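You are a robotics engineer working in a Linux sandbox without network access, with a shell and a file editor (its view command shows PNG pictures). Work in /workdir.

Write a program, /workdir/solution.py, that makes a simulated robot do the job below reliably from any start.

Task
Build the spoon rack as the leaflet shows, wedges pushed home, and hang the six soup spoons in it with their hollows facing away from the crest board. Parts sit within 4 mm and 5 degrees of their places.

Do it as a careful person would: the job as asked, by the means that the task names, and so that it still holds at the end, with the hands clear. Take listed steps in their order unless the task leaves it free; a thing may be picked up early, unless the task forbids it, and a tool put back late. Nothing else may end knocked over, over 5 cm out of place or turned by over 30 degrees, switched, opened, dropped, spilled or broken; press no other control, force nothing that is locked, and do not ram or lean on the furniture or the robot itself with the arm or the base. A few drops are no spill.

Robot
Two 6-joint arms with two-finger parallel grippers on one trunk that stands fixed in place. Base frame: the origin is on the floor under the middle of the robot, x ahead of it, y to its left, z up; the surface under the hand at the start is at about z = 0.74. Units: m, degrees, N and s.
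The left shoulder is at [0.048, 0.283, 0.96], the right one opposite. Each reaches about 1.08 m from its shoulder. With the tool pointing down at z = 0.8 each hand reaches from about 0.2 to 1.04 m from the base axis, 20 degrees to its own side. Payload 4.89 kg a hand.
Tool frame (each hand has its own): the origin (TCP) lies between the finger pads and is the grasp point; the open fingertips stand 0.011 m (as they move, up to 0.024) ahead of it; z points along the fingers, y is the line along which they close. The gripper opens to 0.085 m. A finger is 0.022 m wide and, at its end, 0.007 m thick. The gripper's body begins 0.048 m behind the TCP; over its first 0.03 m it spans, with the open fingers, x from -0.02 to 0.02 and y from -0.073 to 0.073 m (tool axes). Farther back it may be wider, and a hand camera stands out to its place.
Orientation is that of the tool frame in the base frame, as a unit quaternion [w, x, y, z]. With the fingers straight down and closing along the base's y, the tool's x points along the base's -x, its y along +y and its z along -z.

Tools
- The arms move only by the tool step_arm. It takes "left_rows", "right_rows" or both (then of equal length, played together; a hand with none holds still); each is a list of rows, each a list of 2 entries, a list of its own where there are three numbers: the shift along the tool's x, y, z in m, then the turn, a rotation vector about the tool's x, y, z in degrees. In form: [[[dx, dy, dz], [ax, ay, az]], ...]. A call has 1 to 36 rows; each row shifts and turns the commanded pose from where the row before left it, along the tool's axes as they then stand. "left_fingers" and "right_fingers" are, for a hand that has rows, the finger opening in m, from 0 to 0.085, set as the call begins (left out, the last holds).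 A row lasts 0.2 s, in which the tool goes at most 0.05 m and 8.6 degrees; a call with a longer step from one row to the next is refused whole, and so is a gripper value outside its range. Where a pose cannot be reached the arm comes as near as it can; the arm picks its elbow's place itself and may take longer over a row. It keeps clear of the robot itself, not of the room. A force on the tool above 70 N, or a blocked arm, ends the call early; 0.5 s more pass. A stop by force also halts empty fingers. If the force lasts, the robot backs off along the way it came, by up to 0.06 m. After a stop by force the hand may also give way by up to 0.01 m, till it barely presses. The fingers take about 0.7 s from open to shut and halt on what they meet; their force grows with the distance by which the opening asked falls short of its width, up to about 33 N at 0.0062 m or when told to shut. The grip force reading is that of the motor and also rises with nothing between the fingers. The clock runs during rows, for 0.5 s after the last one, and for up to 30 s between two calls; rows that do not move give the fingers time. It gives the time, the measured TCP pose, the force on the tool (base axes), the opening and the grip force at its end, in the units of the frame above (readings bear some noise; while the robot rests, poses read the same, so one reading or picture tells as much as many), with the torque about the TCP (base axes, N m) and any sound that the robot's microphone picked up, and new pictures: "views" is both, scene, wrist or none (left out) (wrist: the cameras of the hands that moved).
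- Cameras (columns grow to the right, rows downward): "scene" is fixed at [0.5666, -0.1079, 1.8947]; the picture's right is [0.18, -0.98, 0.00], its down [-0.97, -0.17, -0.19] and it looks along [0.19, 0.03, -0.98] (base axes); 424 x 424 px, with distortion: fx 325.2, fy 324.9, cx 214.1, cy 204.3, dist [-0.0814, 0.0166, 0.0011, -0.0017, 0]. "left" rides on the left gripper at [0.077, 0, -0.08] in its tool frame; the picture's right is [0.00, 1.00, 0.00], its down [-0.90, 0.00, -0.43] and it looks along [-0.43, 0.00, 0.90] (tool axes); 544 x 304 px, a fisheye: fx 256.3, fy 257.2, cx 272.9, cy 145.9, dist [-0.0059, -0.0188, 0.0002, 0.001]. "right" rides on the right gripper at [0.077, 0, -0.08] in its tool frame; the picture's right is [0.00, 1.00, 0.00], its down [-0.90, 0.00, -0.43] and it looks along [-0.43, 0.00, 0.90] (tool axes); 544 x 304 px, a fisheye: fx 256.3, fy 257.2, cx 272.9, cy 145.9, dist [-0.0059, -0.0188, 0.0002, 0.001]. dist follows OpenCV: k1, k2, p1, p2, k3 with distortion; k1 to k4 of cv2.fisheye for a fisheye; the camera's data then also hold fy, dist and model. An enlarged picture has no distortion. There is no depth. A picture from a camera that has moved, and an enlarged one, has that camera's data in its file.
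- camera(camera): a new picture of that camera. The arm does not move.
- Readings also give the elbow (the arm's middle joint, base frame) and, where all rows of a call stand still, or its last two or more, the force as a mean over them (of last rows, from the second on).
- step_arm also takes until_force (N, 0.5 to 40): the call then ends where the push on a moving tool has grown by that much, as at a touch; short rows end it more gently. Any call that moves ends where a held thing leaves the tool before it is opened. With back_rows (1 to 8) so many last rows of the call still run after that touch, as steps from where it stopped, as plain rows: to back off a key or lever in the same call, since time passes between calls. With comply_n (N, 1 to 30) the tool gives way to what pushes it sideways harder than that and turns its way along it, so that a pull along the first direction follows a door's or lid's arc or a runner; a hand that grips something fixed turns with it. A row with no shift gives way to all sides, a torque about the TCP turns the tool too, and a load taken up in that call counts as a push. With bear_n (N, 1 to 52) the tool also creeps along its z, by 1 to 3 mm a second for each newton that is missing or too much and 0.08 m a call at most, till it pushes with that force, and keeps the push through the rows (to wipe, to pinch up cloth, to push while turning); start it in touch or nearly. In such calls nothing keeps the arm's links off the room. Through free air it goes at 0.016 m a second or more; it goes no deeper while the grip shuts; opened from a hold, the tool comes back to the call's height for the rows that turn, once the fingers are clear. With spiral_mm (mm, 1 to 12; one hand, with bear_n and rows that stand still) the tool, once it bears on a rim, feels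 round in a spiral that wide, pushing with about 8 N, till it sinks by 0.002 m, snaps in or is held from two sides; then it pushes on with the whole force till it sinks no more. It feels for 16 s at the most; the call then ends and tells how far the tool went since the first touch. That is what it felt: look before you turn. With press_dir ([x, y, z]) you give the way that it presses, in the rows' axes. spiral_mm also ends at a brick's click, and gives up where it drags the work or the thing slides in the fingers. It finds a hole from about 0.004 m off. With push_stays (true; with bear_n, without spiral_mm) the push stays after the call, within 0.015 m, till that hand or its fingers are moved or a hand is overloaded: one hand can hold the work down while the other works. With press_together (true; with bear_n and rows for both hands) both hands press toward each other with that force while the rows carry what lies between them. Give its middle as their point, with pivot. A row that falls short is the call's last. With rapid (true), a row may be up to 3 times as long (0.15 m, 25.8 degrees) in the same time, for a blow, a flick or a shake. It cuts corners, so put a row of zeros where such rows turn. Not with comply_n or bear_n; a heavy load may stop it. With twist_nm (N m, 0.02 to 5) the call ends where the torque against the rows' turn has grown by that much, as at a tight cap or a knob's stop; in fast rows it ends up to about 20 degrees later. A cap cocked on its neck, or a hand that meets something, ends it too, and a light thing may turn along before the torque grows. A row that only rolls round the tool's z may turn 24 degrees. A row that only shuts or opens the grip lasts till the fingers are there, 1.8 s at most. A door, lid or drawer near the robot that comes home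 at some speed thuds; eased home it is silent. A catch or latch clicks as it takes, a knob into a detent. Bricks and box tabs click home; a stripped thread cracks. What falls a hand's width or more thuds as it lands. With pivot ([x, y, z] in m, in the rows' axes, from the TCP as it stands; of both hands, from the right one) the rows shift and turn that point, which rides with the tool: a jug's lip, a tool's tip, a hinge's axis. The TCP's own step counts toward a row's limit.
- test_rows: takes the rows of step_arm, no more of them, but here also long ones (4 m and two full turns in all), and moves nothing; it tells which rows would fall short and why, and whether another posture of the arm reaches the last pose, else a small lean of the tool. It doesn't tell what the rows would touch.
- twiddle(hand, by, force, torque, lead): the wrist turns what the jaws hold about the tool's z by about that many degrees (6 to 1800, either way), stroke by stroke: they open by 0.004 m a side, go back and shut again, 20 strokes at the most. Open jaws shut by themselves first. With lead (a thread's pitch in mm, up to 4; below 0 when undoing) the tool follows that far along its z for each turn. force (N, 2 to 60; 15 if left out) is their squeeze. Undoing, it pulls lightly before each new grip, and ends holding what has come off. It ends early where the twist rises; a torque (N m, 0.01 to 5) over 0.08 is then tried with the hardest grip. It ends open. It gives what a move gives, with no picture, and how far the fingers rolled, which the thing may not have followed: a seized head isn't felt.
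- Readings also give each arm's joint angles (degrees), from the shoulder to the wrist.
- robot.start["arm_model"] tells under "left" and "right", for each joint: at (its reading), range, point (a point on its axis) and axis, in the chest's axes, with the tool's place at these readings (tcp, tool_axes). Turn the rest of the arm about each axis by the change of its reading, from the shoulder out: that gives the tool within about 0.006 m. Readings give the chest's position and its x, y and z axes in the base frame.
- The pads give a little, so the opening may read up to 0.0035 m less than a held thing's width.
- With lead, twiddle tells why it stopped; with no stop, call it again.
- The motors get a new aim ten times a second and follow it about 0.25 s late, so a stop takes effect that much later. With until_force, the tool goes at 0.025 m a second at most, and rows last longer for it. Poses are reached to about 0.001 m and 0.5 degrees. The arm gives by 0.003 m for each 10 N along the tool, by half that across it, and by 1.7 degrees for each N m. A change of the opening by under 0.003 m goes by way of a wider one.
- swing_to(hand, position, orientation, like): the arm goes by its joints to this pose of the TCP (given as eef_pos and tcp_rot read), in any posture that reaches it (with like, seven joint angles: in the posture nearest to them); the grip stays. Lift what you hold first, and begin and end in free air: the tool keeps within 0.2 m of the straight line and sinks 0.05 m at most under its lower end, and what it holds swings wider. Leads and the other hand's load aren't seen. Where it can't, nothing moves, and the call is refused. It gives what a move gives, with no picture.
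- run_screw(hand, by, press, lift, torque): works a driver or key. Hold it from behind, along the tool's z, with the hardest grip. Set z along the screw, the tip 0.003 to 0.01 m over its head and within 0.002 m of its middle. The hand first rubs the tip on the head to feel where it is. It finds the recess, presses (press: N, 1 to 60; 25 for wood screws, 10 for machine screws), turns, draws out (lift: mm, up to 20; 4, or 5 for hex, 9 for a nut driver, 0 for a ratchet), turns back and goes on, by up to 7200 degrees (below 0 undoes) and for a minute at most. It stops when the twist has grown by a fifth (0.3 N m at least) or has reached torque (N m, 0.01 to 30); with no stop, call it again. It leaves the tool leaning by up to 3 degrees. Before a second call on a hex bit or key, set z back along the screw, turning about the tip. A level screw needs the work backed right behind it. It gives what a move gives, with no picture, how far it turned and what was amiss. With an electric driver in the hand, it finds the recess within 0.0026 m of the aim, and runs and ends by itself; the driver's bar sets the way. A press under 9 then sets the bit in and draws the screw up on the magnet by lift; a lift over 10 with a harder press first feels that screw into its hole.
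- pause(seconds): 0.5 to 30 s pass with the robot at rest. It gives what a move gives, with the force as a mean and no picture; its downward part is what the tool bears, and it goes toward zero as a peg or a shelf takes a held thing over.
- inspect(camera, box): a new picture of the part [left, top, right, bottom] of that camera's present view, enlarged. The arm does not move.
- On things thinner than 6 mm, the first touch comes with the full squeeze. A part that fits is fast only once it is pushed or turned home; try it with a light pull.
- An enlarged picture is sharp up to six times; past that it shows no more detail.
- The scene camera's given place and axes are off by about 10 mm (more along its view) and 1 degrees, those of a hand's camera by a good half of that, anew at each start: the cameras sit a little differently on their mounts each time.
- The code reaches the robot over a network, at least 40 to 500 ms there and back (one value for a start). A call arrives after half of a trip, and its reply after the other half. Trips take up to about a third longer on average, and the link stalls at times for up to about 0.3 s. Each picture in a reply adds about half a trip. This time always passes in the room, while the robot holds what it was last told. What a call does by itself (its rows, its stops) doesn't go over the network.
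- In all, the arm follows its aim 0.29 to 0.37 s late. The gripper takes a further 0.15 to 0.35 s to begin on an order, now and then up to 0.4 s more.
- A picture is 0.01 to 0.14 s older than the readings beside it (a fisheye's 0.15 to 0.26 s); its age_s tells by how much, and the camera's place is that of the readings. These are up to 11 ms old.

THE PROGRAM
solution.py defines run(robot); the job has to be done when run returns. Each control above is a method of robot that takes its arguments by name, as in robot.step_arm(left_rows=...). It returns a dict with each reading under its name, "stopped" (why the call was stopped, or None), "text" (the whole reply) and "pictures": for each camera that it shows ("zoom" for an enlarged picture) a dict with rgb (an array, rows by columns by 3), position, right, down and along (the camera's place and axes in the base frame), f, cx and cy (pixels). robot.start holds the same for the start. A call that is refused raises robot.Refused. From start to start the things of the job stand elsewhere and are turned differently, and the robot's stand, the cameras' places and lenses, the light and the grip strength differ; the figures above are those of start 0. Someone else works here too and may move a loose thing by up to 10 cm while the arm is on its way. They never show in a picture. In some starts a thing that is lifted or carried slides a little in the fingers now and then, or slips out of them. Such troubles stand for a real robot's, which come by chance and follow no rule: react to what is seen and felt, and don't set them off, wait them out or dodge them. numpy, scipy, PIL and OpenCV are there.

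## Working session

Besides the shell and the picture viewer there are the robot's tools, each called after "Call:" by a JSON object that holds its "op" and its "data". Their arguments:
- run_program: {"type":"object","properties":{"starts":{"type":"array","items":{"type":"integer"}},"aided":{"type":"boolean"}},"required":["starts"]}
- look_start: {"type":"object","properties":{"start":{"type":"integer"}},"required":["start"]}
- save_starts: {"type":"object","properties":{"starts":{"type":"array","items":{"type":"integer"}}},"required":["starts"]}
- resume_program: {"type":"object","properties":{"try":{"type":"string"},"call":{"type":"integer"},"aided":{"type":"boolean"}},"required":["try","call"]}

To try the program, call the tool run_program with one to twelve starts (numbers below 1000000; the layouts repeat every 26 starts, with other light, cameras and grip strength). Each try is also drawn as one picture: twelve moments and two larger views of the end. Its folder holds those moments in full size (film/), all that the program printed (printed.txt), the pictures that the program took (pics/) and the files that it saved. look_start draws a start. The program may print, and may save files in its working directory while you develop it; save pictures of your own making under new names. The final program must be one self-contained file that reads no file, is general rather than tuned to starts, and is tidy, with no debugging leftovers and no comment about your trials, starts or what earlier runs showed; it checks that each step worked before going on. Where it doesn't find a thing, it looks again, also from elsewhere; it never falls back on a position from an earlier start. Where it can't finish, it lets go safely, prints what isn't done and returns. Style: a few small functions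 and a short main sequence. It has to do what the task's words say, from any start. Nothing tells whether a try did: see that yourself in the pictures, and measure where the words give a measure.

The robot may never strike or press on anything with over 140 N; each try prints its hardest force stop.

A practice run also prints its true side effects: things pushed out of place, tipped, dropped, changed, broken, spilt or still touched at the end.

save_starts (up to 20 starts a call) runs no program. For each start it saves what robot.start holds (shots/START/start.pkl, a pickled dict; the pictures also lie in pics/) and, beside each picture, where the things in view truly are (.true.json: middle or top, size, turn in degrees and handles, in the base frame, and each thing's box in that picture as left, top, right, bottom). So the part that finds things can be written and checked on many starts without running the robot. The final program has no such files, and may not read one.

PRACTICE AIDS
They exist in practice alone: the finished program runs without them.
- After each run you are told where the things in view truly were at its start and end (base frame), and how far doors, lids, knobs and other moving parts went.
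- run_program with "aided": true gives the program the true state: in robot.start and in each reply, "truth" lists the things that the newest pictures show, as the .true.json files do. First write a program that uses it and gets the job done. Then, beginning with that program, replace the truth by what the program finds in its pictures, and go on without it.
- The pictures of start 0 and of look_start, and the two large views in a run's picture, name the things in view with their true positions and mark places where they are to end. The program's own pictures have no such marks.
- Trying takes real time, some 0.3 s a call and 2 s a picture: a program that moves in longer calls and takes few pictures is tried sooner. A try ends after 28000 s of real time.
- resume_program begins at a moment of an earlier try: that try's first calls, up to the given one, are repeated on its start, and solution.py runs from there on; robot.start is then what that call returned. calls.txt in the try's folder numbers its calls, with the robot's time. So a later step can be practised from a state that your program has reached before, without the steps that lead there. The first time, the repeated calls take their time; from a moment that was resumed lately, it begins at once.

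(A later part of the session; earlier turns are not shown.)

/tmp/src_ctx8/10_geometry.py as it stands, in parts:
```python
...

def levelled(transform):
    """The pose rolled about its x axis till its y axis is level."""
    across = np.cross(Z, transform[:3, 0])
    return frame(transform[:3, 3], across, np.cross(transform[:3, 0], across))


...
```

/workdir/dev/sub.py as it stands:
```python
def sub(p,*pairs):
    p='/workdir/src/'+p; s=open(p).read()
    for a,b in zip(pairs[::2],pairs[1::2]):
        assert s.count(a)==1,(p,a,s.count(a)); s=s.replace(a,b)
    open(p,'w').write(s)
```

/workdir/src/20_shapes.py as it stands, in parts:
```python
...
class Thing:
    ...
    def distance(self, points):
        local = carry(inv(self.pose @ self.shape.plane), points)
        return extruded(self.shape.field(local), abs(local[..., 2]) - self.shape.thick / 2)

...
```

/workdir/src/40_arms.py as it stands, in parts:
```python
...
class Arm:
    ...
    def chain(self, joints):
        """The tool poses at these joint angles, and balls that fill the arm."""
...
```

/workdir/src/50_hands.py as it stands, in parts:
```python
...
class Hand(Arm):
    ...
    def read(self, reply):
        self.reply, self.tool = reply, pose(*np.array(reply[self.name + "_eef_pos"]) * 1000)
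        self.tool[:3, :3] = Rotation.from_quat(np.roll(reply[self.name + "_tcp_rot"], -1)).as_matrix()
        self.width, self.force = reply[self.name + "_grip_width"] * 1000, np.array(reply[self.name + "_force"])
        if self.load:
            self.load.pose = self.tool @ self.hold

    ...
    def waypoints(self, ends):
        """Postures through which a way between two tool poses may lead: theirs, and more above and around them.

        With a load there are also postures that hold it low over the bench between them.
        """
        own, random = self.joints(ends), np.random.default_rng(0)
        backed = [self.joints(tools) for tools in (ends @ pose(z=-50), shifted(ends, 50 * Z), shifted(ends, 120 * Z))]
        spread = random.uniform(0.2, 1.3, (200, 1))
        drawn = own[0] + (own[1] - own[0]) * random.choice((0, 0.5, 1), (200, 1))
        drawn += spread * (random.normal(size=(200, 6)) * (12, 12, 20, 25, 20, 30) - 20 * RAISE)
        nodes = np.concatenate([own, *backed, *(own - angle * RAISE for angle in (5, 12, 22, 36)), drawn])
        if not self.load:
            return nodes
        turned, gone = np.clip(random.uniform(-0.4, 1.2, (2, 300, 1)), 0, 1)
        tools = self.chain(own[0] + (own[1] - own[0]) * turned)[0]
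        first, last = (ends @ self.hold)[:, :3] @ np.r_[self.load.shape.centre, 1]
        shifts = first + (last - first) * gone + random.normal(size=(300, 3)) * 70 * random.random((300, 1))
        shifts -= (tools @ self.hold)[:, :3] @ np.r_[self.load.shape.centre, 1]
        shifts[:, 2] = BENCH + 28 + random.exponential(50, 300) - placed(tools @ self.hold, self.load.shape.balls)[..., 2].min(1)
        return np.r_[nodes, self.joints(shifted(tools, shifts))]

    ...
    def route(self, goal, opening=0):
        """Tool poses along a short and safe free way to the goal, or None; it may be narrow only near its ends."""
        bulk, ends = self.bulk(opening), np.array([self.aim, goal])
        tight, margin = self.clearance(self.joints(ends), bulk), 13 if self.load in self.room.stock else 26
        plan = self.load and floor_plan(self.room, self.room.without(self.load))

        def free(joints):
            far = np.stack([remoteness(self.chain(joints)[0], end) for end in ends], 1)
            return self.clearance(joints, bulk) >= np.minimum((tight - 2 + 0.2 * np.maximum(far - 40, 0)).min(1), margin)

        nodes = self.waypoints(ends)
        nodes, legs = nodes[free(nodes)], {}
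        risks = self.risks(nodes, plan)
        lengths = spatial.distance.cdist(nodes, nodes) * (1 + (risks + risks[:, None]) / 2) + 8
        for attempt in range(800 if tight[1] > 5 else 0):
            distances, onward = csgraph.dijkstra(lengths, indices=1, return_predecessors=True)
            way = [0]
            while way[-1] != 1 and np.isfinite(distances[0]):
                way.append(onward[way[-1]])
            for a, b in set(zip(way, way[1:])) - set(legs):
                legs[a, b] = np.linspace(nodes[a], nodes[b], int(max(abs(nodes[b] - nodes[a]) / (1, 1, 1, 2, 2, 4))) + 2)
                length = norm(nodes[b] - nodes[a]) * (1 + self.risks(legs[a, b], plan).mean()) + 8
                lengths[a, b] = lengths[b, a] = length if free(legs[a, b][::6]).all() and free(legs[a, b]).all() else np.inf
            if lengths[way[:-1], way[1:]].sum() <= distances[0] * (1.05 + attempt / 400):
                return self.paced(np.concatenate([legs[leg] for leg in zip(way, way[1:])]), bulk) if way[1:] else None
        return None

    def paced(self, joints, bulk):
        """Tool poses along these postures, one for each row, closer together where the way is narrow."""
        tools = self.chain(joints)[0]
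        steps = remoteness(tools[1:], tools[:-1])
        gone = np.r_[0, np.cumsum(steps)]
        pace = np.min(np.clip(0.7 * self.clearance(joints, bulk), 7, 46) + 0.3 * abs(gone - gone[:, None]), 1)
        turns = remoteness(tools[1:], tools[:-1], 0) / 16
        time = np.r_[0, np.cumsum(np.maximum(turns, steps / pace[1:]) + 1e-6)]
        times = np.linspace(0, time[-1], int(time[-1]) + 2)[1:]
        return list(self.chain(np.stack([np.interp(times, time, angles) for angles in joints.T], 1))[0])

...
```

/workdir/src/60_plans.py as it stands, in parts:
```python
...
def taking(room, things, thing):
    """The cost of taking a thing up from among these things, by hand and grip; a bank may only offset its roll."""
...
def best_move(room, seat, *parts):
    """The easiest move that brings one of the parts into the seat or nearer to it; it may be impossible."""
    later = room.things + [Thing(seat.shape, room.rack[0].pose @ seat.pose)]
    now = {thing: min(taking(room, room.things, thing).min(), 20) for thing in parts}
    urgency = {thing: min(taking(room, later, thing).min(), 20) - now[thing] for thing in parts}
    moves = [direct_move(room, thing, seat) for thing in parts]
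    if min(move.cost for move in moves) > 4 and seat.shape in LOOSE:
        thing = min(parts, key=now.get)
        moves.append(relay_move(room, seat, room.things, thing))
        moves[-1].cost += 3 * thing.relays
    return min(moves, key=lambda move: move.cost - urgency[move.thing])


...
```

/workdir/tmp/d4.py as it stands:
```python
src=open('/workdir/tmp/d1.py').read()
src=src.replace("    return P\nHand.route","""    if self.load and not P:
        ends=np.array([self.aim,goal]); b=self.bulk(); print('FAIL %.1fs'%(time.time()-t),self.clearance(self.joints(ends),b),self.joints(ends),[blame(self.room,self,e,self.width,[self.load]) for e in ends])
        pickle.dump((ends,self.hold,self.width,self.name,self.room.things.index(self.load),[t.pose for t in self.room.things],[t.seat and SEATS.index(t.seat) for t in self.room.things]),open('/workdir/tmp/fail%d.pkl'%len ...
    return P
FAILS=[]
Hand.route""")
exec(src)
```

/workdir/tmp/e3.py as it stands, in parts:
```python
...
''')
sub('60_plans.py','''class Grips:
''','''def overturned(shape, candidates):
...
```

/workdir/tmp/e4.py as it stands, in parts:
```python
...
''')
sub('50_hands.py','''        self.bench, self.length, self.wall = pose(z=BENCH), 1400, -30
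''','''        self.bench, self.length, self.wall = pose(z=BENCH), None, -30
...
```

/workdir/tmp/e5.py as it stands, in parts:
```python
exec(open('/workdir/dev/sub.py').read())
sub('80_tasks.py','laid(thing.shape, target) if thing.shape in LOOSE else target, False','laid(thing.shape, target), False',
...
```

```bash
cd /workdir; export OMP_NUM_THREADS=1 OPENBLAS_NUM_THREADS=1; cat > tmp/e6.py <<'E'
exec(open('/workdir/dev/sub.py').read())
s=open('/workdir/src/50_hands.py').read()
def between_(a,b): return s[s.index(a):s.index(b)]
sub('50_hands.py',between_('        nodes = self.waypoints(ends)\n','    def paced'),'''        nodes = self.waypoints(ends)
        nodes = nodes[free(nodes)]
        risks, places = self.risks(nodes, plan), self.chain(nodes)[0][:, :3, 3]
        lengths, legs = spatial.distance.cdist(nodes, nodes) * (1 + (risks + risks[:, None]) / 2) + 8, {}
        untried = np.ones(lengths.shape, bool)
        for attempt in range(600 if tight[1] > 5 else 0):
            distances, onward = csgraph.dijkstra(lengths, indices=1, return_predecessors=True)
            if np.isinf(distances[0]):
                break
            way = [0]
            while way[-1] != 1:
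                way.append(onward[way[-1]])
            for a, b in set(zip(way, way[1:])) - set(legs):
                leg = np.linspace(nodes[a], nodes[b], int(max(abs(nodes[b] - nodes[a]) / (1, 1, 1, 2, 2, 4))) + 2)
                blocked = [*leg[::6][~free(leg[::6])]] or [*leg[~free(leg)]]
                legs[a, b], untried[a, b], untried[b, a] = leg, False, False
                length = norm(nodes[b] - nodes[a]) * (1 + self.risks(leg, plan).mean()) + 8
                lengths[a, b] = lengths[b, a] = np.inf if blocked else length
                if blocked:
                    lengths += 20 * untried * (passing(places, self.chain(blocked[len(blocked) // 2])[0][:3, 3]) < 40)
            if lengths[way[:-1], way[1:]].sum() <= distances[0] * (1.05 + attempt / 300):
                return self.paced(np.concatenate([legs[leg] for leg in zip(way, way[1:])]), bulk)
        return None

''',
'(2, 300, 1)','(2, 200, 1)','random.normal(size=(300, 3)) * 70 * random.random((300, 1))','random.normal(size=(200, 3)) * 70 * random.random((200, 1))','exponential(50, 300)','exponential(60, 200)')
sub('10_geometry.py','''def levelled(transform):''','''def passing(points, target):
    """For each two points, how near the straight way between them comes to the target."""
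    products = (points - target) @ (points - target).T
    squares = np.diag(products)[:, None]
    towards, length = squares - products, squares + squares.T - 2 * products + 1e-6
    share = np.clip(towards / length, 0, 1)
    return np.sqrt(np.maximum(squares - 2 * share * towards + share ** 2 * length, 0))


def levelled(transform):''')
E
python tmp/e6.py; (timeout 570 python tmp/d4.py v 3 > tmp/o1.txt 2>&1 &) ; timeout 560 python tmp/d4.py v 0 | cut -c1-150; cut -c1-150 tmp/o1.txt
```

```text
   foot r w20 at[115   1  -3] lean16 tw0 b0 0.1 to [876.  47. -84.]
   side l w10 at[  0   2 112] lean20 tw0 b0 0.2 seat
       3.8s n33 low [ 53  92 183 205 227 178  90  52  44  46  48  50] x [269 256 214 217 214 215 214 257 275 279 275 263]
   side l w10 at[  0  14 119] lean0 tw0 b0 0.0 seat
       0.1s n6 low [42 42 42 43 43 44 44 46 46 47 47 50] x [263 263 263 260 260 257 257 253 253 248 248 242]
   shelf l w44 at[ 0  0 -3] lean10 tw0 b0 0.0 seat
       0.3s n12 low [ 63  82 101 126 160 177 176 175 174 174 173 173] x [122 123 124 123 121 133 152 168 180 189 196 202]
   shelf l w44 at[-2  0 -1] lean20 tw0 b0 0.2 seat
       0.4s n19 low [ 34  34  62  80 118 154 171 208 218 220 221 222] x [ 70  86  92  95  99  99 125 184 218 229 247 256]
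   wedge l w13 at[-20   0  -4] lean0 tw0 b0 2.9 to [708. 348.  13.]
       0.1s n5 low [34 34 34 34 34 34 34 34 34 34 34 34] x [71 71 71 81 81 81 78 78 78 75 75 72]
   wedge r w13 at[-12   0   4] lean50 tw0 b0 0.8 seat
       0.8s n35 low [ 33  40  27  39 105 143 184 193 187 183 174 134] x [ 77  80  84  80 106 134 159 186 198 203 205 219]
   wedge l w13 at[-17   0   2] lean30 tw0 b0 2.1 seat
       0.3s n14 low [ 34  36  39  44  53  71  98 107 113 118 123 134] x [ 95 108 121 134 147 158 172 176 178 180 182 185]
   wedge l w13 at[-20   0  -4] lean0 tw0 b0 2.9 to [696. 253.  -5.]
       0.2s n16 low [34 35 36 37 38 39 40 41 41 43 39 33] x [144 142 141 137 135 132 127 124 121 113  95  60]
   wedge r w13 at[-15   0   3] lean40 tw0 b0 0.5 seat
       1.7s n33 low [ 44  39  29  45  74  90 111 148 178 184 182 184] x [ 79  98 108 104 106 121 130 129 169 224 253 273]
   wedge l w10 at[12  0 -5] lean0 tw0 b0 3.2 to [723. 309. 160.]
       0.1s n5 low [34 34 34 34 34 34 34 34 34 34 34 33] x [137 137 137 127 127 127 115 115 115 103 103  90]
   wedge l w13 at[-20   0  -2] lean10 tw0 b0 0.0 seat
       0.6s n23 low [ 32  30  29  28  29  30  43  81 147 204 192 183] x [ 92  96 102 109 117 126 150 175 187 191 223 239]
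   crest b l w8 at[-32   0  39] lean40 tw0 b0 1.0 seat
       0.4s n44 low [ 41  43  34  25  20  20  27  54  95 233 281 239] x [268 260 291 327 354 379 397 396 390 394 352 297]
   long as r w25 at[46  0 -5] lean0 tw0 b0 0.0 seat
       0.7s n21 low [ 45  46  60  86 121 162 179 203 224 247 238 200] x [128 142 168 218 261 283 286 285 279 268 261 261]
   long as r w25 at[46  0 -5] lean0 tw0 b0 0.0 seat
       1.8s n29 low [ 47  43  40  46  59  72  98 117 155 186 242 200] x [105 108 162 201 197 169 143 115 177 218 249 249]
   long as r w25 at[46  0 -3] lean10 tw0 b0 0.1 seat
       1.1s n24 low [ 35  36  39  47  59  82 118 153 183 205 208 200] x [109 125 140 148 161 179 202 210 209 207 207 255]
   short c r w25 at[33  0 -3] lean10 tw0 b0 0.3 seat
       1.0s n31 low [ 48  52  62  58  59  59  61  66  77 113 151 150] x [335 361 385 366 333 289 244 165 145 168 162 207]
   short c r w25 at[33  0 -3] lean10 tw0 b0 3.7 to [ 767.  233. -176.]
       0.9s n27 low [44 46 56 66 74 80 47 52 57 53 45 33] x [263 233 203 163 130  91  94  93  84  85  87 101]
   short c l w25 at[33  0 -3] lean10 tw0 b0 0.0 seat
       0.3s n19 low [ 29  29  44  33  26  38  44  57 105 128 156 150] x [103 102  85 105 125 117 110  91 121 133 160 195]
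   short c r w17 at[65  0  2] lean40 tw25 b0 6.6 to [700. 234.  39.]
       8.8s n34 low [ 36  46  88 192 288 386 347 293 261 218 136  33] x [295 316 340 364 368 352 307 249 205 142  88  90]
   short c l w25 at[33  0 -3] lean10 tw0 b0 0.6 seat
       0.4s n30 low [ 30  28  41  48  45  37  34  40  57  94 148 150] x [ 92  93  83  94 114 123 122 115  96 121 148 201]
the rack is built and the spoons hang in it
0 sim961 cpu149 
   short c r w25 at[33  0 -3] lean10 tw0 b0 30.7 to [ 702.  233. -132.]
       1.2s n23 low [55 94 85 78 72 66 62 60 60 61 42 33] x [334 317 276 233 192 154 117  91  73  42  70 106]
   foot r w20 at[115   1  -3] lean16 tw0 b0 0.1 to [852. -76. -81.]
   side r w10 at[  0   4 113] lean30 tw0 b0 0.3 seat
       0.4s n30 low [41 41 41 40 39 39 39 39 40 41 42 50] x [244 238 220 232 245 255 260 266 270 271 270 304]
   side l w10 at[  0  17 119] lean10 tw0 b0 0.0 seat
       0.2s n23 low [41 42 43 42 41 42 43 44 44 46 48 50] x [276 297 318 339 352 345 338 329 320 306 290 272]
   shelf r w44 at[ 0  0 -5] lean0 tw0 b0 0.0 seat
       0.3s n13 low [ 46  46  54  77 105 136 154 159 163 166 168 172] x [131 121 118 124 130 134 149 172 190 204 218 238]
   shelf r w44 at[ 2  0 -1] lean20 tw0 b0 0.1 seat
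       0.5s n19 low [ 48  62  95 110 144 165 176 197 210 218 231 222] x [ 75  94 121 130 145 174 192 224 242 252 274 292]
   wedge r w13 at[-15   0   3] lean40 tw0 b0 1.2 seat
       0.9s n24 low [ 58 109 144 164 179 195 211 229 215 183 159 134] x [ 57  78  94 147 180 210 236 258 267 267 265 263]
   wedge l w13 at[-15   0   3] lean40 tw0 b0 1.2 seat
       0.4s n29 low [ 32  32  39  49  62  60  61  66  84 107 124 133] x [134 129 115 101  91 104 123 179 224 222 217 213]
   wedge r w13 at[-20   0  -2] lean10 tw0 b0 0.0 seat
       0.8s n26 low [ 50 100 143 158 173 186 197 210 229 245 214 184] x [135 112 129 163 196 220 238 258 279 292 306 317]
   wedge l w48 at[0 5 2] lean40 tw0 b0 7.4 to [970. 204. -63.]
       0.2s n42 low [32 29 29 35 43 57 57 55 51 38 33 34] x [493 494 495 494 492 488 481 473 460 431 399 395]
   wedge l w13 at[-20   0  -2] lean10 tw0 b0 0.0 seat
       0.6s n14 low [ 56  80 106 129 142 153 166 170 174 176 178 183] x [387 377 365 349 332 318 297 290 284 280 276 267]
   crest b l w8 at[-32   0  39] lean40 tw0 b0 0.9 seat
       0.4s n31 low [ 42  46  45  30  26  28  42 104 147 187 224 239] x [281 292 326 360 375 389 396 388 379 368 355 333]
   long as r w25 at[46  0 -5] lean0 tw0 b0 0.0 seat
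       0.4s n22 low [ 40  38  41  44  59  91 132 163 199 201 200 200] x [150 153 160 181 198 216 240 248 249 245 267 300]
   long as r w25 at[46  0 -5] lean0 tw0 b0 0.0 seat
       0.6s n22 low [ 40  38  38  41  38  42  59 117 148 187 202 200] x [117 120 115  97  93 131 168 195 213 226 252 282]
   long as r w18 at[68  0  1] lean32 tw25 b0 6.2 to [ 689.  388. -117.]
       3.7s n35 low [ 36  58  91 121  94  74  76 101 104  72  52  34] x [234 229 222 202 162 102  89  99 109 121 118  92]
   long as l w25 at[46  0 -5] lean0 tw0 b0 0.0 seat
       2.1s n32 low [ 31  34  38  38  41  49  76 141 179 203 200 200] x [ 96 102 130 161 176 172 171 210 227 237 242 291]
   short c r w25 at[33  0 -3] lean10 tw0 b0 0.0 seat
       0.4s n18 low [ 32  34  38  40  39  37  45  53 101 128 156 150] x [168 171 165 157 145 140 148 146 169 183 213 246]
   short c l w25 at[33  0 -3] lean10 tw0 b0 0.0 seat
       0.3s n20 low [ 29  27  31  37  34  38  50  71  94 132 156 150] x [104 101  93  96 114 137 133 124 145 168 194 228]
   short c r w24 at[33  0 -3] lean12 tw57 b0 10.4 to [678. 157. 101.]
       3.2s n31 low [ 35  39  46  95 133 179 185 155 124  71  41  34] x [391 398 388 347 306 246 177 102  82 113 120  98]
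   short c l w25 at[33  0 -3] lean10 tw0 b0 0.6 seat
       0.3s n22 low [ 29  28  28  36  48  51  52  81 108 134 156 150] x [106 112 117 113  99 126 140 163 177 185 200 237]
the rack is built and the spoons hang in it
3 sim963 cpu145 
```

```bash
cd /workdir; cat > tmp/e7.py <<'E'
exec(open('/workdir/dev/sub.py').read())
sub('60_plans.py','''    urgency = {thing: min(taking(room, later, thing).min(), 20) - now[thing] for thing in parts}
''','''    urgency = {thing: min(taking(room, later, thing).min(), 20) - now[thing] - norm(thing.centre - later[-1].centre) / 200
               for thing in parts}
''')
E
python tmp/e7.py; for s in 3 7 16 25 13 24; do echo $s $(tail -1 runs/018_start$s/log.txt) $(tail -1 runs/018_start$s/calls.txt) $(ls runs/018_start$s/pics | grep -c png) $(stat -c %y runs/018_start$s/room.pkl runs/018_start$s/log.txt | cut -c12-19); done; stat -c %y runs/018_start3/solution.py; grep -E "^== (review|build)" runs/018_start7/log.txt
```

```text
3 end cpu735 1095 2918.2 s step_arm 258 02:31:51 03:33:11
7 end cpu419 799 2173.9 s step_arm 189 02:29:57 03:13:54
16 end cpu529 618 1699.6 s step_arm 193 02:32:03 03:09:09
25 end cpu376 551 1529.5 s step_arm 150 02:31:54 03:04:35
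13 end cpu275 244 655.8 s step_arm 77 02:29:26 02:46:46
24 end cpu260 214 664.4 s step_arm 76 02:31:38 02:45:19
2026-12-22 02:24:51.072052282 +0000
== build  #113 cpu140
== review  #259 cpu164
== build  #274 cpu194
== review  #318 cpu205
== build  #333 cpu239
== build  #502 cpu286
== review  #540 cpu301
== build  #554 cpu330
```

```bash
cd /workdir; ls; wc src/*.py
```

```text
dev
pics
runs
shots
solution.py
src
start0
tmp
  116   475  3598 src/10_geometry.py
  173  1372 10078 src/20_shapes.py
  253  1752 14419 src/30_vision.py
   86   851  5215 src/40_arms.py
  253  1666 14050 src/50_hands.py
   31   255  1988 src/55_views.py
  321  2537 18569 src/60_plans.py
  188  1309 10014 src/70_survey.py
  368  2129 17150 src/80_tasks.py
   13    32   406 src/90_main.py
 1802 12378 95487 total
```

```bash
cd /workdir; cat src/10_geometry.py src/20_shapes.py
```

```text
"""Builds the spoon rack and hangs the six spoons in it.

Lengths are in mm and angles in degrees; a pose is a 4 x 4 matrix. The rack's frame lies in the middle of
the foot's top, with x along the foot, y towards the crest board and z up.
"""
import functools
import itertools

import cv2
import numpy as np
from numpy.linalg import inv, norm
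from scipy import ndimage, optimize, spatial
from scipy.sparse import csgraph
from scipy.spatial.transform import Rotation

X, Y, Z = np.eye(3)
BENCH = 740


class Trouble(Exception):
    """A step did not work."""


# ---------------------------------------------------------------- poses

def pose(x=0, y=0, z=0, rx=0, ry=0, rz=0):
    """The pose with this origin and rotation vector."""
    result = np.eye(4)
    result[:3, :3] = Rotation.from_rotvec([rx, ry, rz], degrees=True).as_matrix()
    result[:3, 3] = x, y, z
    return result


def frame(origin, y, z):
    """The pose with this origin and z axis whose y axis is nearest to y."""
    z = unit(z)
    x = unit(np.cross(y, z))
    result = np.eye(4)
    result[:3] = np.column_stack([x, np.cross(z, x), z, origin])
    return result


def numbers(transform):
    """The six numbers that pose() makes this transform from."""
    return np.r_[transform[:3, 3], Rotation.from_matrix(transform[:3, :3]).as_rotvec(degrees=True)]


def unit(vector):
    return vector / np.maximum(norm(vector, axis=-1, keepdims=True), 1e-9)


def heading(angle):
    return np.array([np.cos(np.radians(angle)), np.sin(np.radians(angle)), 0])


def carry(transform, points):
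    return np.asarray(points) @ transform[:3, :3].T + transform[:3, 3]


def shifted(transform, shift):
    result = transform.copy()
    result[..., :3, 3] += shift
    return result


def apart(first, second):
    """Distance and angle between two poses."""
    step = numbers(inv(first) @ second)
    return norm(step[:3]), norm(step[3:])


def remoteness(first, second, weight=1):
    """How far poses lie apart, with a degree counted as 2 mm and their distance by this weight."""
    return norm((first - second)[..., :3, :] * (81, 81, 81, weight), axis=(-2, -1))


def between(first, second, step, turn=7.5):
    """Poses along the straight way from first to second, the first left out."""
    whole = numbers(inv(first) @ second)
    count = int(max(norm(whole[:3]) / step, norm(whole[3:]) / turn) + 1 - 1e-6) or 1
    return [first @ pose(*whole * (i + 1) / count) for i in range(count)]


def passing(points, target):
    """For each two points, how near the straight way between them comes to the target."""
    products = (points - target) @ (points - target).T
    squares = np.diag(products)[:, None]
    towards, length = squares - products, squares + squares.T - 2 * products + 1e-6
    share = np.clip(towards / length, 0, 1)
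    return np.sqrt(np.maximum(squares - 2 * share * towards + share ** 2 * length, 0))


def levelled(transform):
    """The pose rolled about its x axis till its y axis is level."""
    across = np.cross(Z, transform[:3, 0])
    return frame(transform[:3, 3], across, np.cross(transform[:3, 0], across))


def roll(transform):
    """The angle by which the pose is rolled about its x axis."""
    return numbers(inv(levelled(transform)) @ transform)[3]


def flat(transform, height):
    """The pose laid level at this height over the bench."""
    return pose(*transform[:2, 3], BENCH + height, rz=yaw(transform))


def tilt(transform):
    return np.degrees(np.arccos(np.clip(transform[2, 2], -1, 1)))


def yaw(transform):
    return np.degrees(np.arctan2(transform[1, 0], transform[0, 0]))


# ---------------------------------------------------------------- the parts

class Field:
    """Signed distance to a region of a plane that is given as a raster."""

    def __init__(self, inside, corner, cell):
        self.corner, self.cell = np.asarray(corner, float), cell
        outer, inner = (cv2.distanceTransform(m.astype(np.uint8), cv2.DIST_L2, 0) for m in (~inside, inside))
        self.values = np.float16(np.minimum(np.where(inside, 0.5 - inner, outer - 0.5) * cell, 2000))

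    def __call__(self, points):
        x, y = ((points[..., axis] - self.corner[axis]) / self.cell for axis in (0, 1))
        row, column = (np.clip(index, 0, size - 1) for index, size in zip((y, x), self.values.shape))
        return self.values[np.int32(row + 0.5), np.int32(column + 0.5)] + np.hypot(x - column, y - row) * self.cell


def extruded(flat, across):
    """Distance to a solid, from the distances to its outline and to its faces."""
    return np.hypot(np.maximum(flat, 0), np.maximum(across, 0)) + np.minimum(np.maximum(flat, across), 0)


BOWL_SECTION = np.array([(1, 6), (0, 5), (4, -1), (10.5, -6)])
HANDLE_SECTION = np.array([(2, 3), (0, 0.8), (0.4, -4), (2.2, -6)])


class Shape:
    """A board cut to outlines (counterclockwise) with holes; plane places the outlines in the part's frame.

    A spoon has a bowl of some radius, and a rounded section.
    """

    def __init__(self, name, material, outlines, thick, holes=(), plane=pose(), bowl=0, two_ended=False):
        self.name, self.material, self.thick, self.plane, self.bowl = name, material, thick, plane, bowl
        self.turns = [pose(), pose(rz=180)] if two_ended else [pose()]
        outlines = np.array(outlines, float)
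        loops = [*outlines] + [np.array(hole, float)[::-1] for hole in holes]
        self.low, self.high = np.r_[outlines.min((0, 1)), -thick / 2], np.r_[outlines.max((0, 1)), thick / 2]
        self.centre, self.radius = carry(plane, (self.low + self.high) / 2), norm(self.high - self.low) / 2
        corner = self.low[:2] - 40
        inside = np.zeros(np.rint((self.high[:2] + 40 - corner) * 4).astype(int)[::-1], np.uint8)
        cv2.fillPoly(inside, [np.rint((loop - corner) * 64).astype(np.int32) for loop in loops], 1, shift=4)
        self.field = Field(inside > 0, corner, 0.25)
        edges = np.array([edge for loop in loops for edge in self.edges(loop)]) @ plane[:3, :3].T
        self.points, self.tangents, self.faces = edges[:, 0] + plane[:3, 3], edges[:, 1], edges[:, 2:]
        rim = np.array([np.r_[a + (b - a) * t, z] for loop in outlines for a, b in zip(loop, np.roll(loop, -1, 0))
                        for t in np.arange(0, 1, 8 / max(norm(b - a), 1e-6)) for z in (-thick / 2, thick / 2)])
        self.balls = np.c_[carry(plane, rim), np.zeros(len(rim))]

    def section(self, x):
        """The corners of the section at the outline, from the top down: how far in each lies, and how high."""
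        if not self.bowl:
            return np.array([(0, self.thick / 2), (0, -self.thick / 2)])
        share = np.interp(x / self.bowl, (0.5, 1.6), (0, 1))
        return (1 - share) * BOWL_SECTION + share * HANDLE_SECTION

    def edges(self, loop):
        """Samples of the edges of a loop: point, tangent and the normals of the two faces that meet there."""
        loop = np.c_[loop, np.zeros(len(loop))]
        for before, a, b in zip(np.roll(loop, 1, 0), loop, np.roll(loop, -1, 0)):
            along, last, count = unit(b - a), unit(a - before), int(norm(b - a) / 2.5 + (0.8 if self.bowl else -0.3))
            out = np.cross(along, Z)
            for point in a + np.outer(np.arange(count) + 0.5, b - a) / max(count, 1):
                corners = point + self.section(point[0]) @ [-out, Z]
                faces = [Z, *unit(np.cross(np.diff(corners, axis=0), along)), -Z]
                yield from zip(corners, itertools.repeat(along), faces, faces[1:])
            if along @ last < 0.8 and not self.bowl:
                for t in np.linspace(-0.3, 0.3, max(3, int(self.thick / 8))):
                    yield a + Z * self.thick * t, Z, np.cross(last, Z), out


class Thing:
    """A shape at a pose.

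    seat is its place in the rack once it is there, and origin the pose it was last taken from. awry tells that it has
    to be laid down and gripped anew before it can go in the rack, relays how often that was done.
    """

    def __init__(self, shape, where):
        self.shape, self.pose, self.origin, self.seat, self.awry, self.relays = shape, where, where, None, False, 0

    @property
    def centre(self):
        return carry(self.pose, self.shape.centre)

    def distance(self, points):
        local = carry(inv(self.pose @ self.shape.plane), points)
        return extruded(self.shape.field(local), abs(local[..., 2]) - self.shape.thick / 2)

    def hides(self, points, eye):
        """Which points lie behind this thing as seen from the eye."""
        sight, middle = points - eye, self.centre - eye
        hidden = (middle ** 2).sum(-1) - (sight * middle).sum(-1) ** 2 / (sight ** 2).sum(-1) < self.shape.radius ** 2
        back = inv(self.pose @ self.shape.plane)
        start, ray = carry(back, points[hidden]), 1e-9 - sight[hidden] @ back[:3, :3].T
        bounds = np.stack([self.shape.low - start, self.shape.high - start]) / ray
        enter, leave = np.maximum(bounds.min(0).max(1), 0), np.minimum(bounds.max(0).min(1), 1)
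        inside = (leave - enter) * norm(ray, axis=1) > 0.5
        steps = np.linspace(enter[inside], leave[inside], 24)[..., None]
        inside[inside] = self.shape.field(start[inside] + steps * ray[inside]).min(0) < -0.4
        hidden[hidden] = inside
        return hidden


def box(width, height, x=0, y=0, corner=0):
    """Outline of a rectangle with rounded corners."""
    arcs = [(q, a) for q in range(4) for a in ((0, 30, 60, 90) if corner else (45,))]
    return [np.sign(heading(90 * q + 45)[:2]) * (width / 2 - corner, height / 2 - corner)
            + corner * heading(90 * q + a)[:2] + (x, y) for q, a in arcs]


def mirrored(half):
    """Outline from its upper half, which runs from right to left."""
    return list(half) + [(x, -y) for x, y in half[::-1] if y]


def spoon_outline(radius, stem):
    """Outline with the bowl's middle at the origin and the handle along x."""
    return [mirrored(stem + [tuple(heading(a)[:2] * (radius + 1.5 * (a > 90), radius)) for a in range(70, 180, 10)]
                     + [(-radius - 1.5, 0)])]


def tenon(y, z):
    return [(y + 13, z), (y + 13, z + 32.5), (y + 10.5, z + 35), (y - 10.5, z + 35), (y - 13, z + 32.5), (y - 13, z)]


SPAN, LOW_Y, HIGH_Y, CREST_Y = 100, -40, 14.5, 56
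FOOT = Shape("foot", "oak", [box(250, 148, corner=7)], 22, [box(10.6, 80.8, x) for x in (-SPAN, SPAN)],
             pose(z=-11), two_ended=True)
SIDE = Shape("side", "oak",
             [[(-66, 0), (-40, 0), (-40, -18.5), (-38.5, -20), (38.5, -20), (40, -18.5), (40, 0), (70, 0), (70, 190),
               (62.5, 190), (60.5, 188), (60.5, 165), (51.5, 165), (51.5, 188), (49.5, 190), (42.3, 190), (42.3, 138),
               *tenon(HIGH_Y, 138), (-15.5, 138), (-15.5, 88), *tenon(LOW_Y, 88), (-66, 88)]],
             10, [box(12, 13.5, LOW_Y, 106.3), box(12, 13.5, HIGH_Y, 156.3)], frame((0, 0, 0), Z, X))
SHELF = Shape("shelf", "oak", [box(270, 44, corner=4)], 12,
              [box(11.5, 27.3, x) for x in (-SPAN, SPAN)] + [box(20.3, 14.1, x) for x in (-55, 0, 55)], two_ended=True)
WEDGE = Shape("wedge", "walnut", [mirrored([(24, 3.9), (-24, 7)])], 12)
CREST = Shape("crest board", "oak",
              [[(-125, 0), (-108, 0), (-105.8, 2.5), (-105.8, 15), (-94.2, 15), (-94.2, 2.5), (-92, 0), (92, 0),
                (94.2, 2.5), (94.2, 15), (105.8, 15), (105.8, 2.5), (108, 0), (125, 0)]
               + [(x, 88 - 23 * (x / 125) ** 2) for x in np.linspace(125, -125, 21)]],
              8, plane=frame((0, 0, 0), Z, -Y), two_ended=True)
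LONG_SPOON = Shape("long ash spoon", "ash",
                   spoon_outline(23, [(146.5, 0), (146, 5), (143.5, 7.3), (139, 8), (115, 7.5), (75, 6), (48, 4.9),
                                      (41, 5.2), (35, 6.8), (30, 9.8), (23, 14.8), (15, 19.3)]), 12, bowl=23)
SHORT_SPOON = Shape("short cherry spoon", "cherry",
                    spoon_outline(20.5, [(102.2, 0), (101.7, 4.6), (99.5, 6.8), (95, 7.4), (75, 6.9), (50, 5.4),
                                         (37, 4.7), (31, 5.3), (27, 7.3), (23, 10.5), (19, 14), (13, 17.5)]),
                    12, bowl=20.5)
STAND = Shape("stand", "oak", [box(220, 120)], 27, plane=pose(z=-13.5), two_ended=True)
RESTS = {Shape("spoon rest", "walnut", [box(210, gauge + 12)], 6, [box(186, gauge - 12)], two_ended=True):
         Shape("rest's rails", "walnut", [box(220, 14, 0, y) for y in (-gauge / 2, gauge / 2)], 14) for gauge in (79, 109.5)}
LEAFLET = Shape("leaflet", "paper", [[(-7, 0), (230, 0), (155, 249)]], 425, plane=frame((0, 0, 0), Z, -Y))
LEAFLET_HEM = Shape("leaflet's hem", "paper", [box(14, 425)], 1, two_ended=True)
SMALL = (WEDGE, LONG_SPOON, SHORT_SPOON)
# For a part that may come to lie overturned, seen from its usual pose on the bench: the pose it then has, and one in
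# which to let it go so that it falls into the usual one.
OVERTURNED = {WEDGE: (pose(z=-0.55, rx=90) @ pose(rz=-3.7), pose(z=7, rx=25)),
              **dict.fromkeys(SMALL[1:], (pose(z=0.5, rx=180) @ pose(ry=-1.7), pose(x=-10, z=17, ry=-58)))}
GROUPS = {STAND: [(STAND, pose()), (SIDE, pose()), (SIDE, pose(x=80)), (CREST, pose(x=-80, z=-20, rz=90))],
          LEAFLET_HEM: [(LEAFLET, pose())], **{base: [(base, pose()), (RESTS[base], pose(z=4))] for base in RESTS}}




def attitudes(shape, where, height=0):
    """The poses in which a part can lie at this place and heading, on a level surface so high over the bench."""
    usual = flat(where, height + shape.thick / 2)
    return [usual] + [usual @ lying for lying in OVERTURNED.get(shape, ())[:1]]


def laid(shape, where, height=0):
    """The nearest of those poses."""
    return min(attitudes(shape, where, height), key=lambda attitude: remoteness(attitude, where))
```

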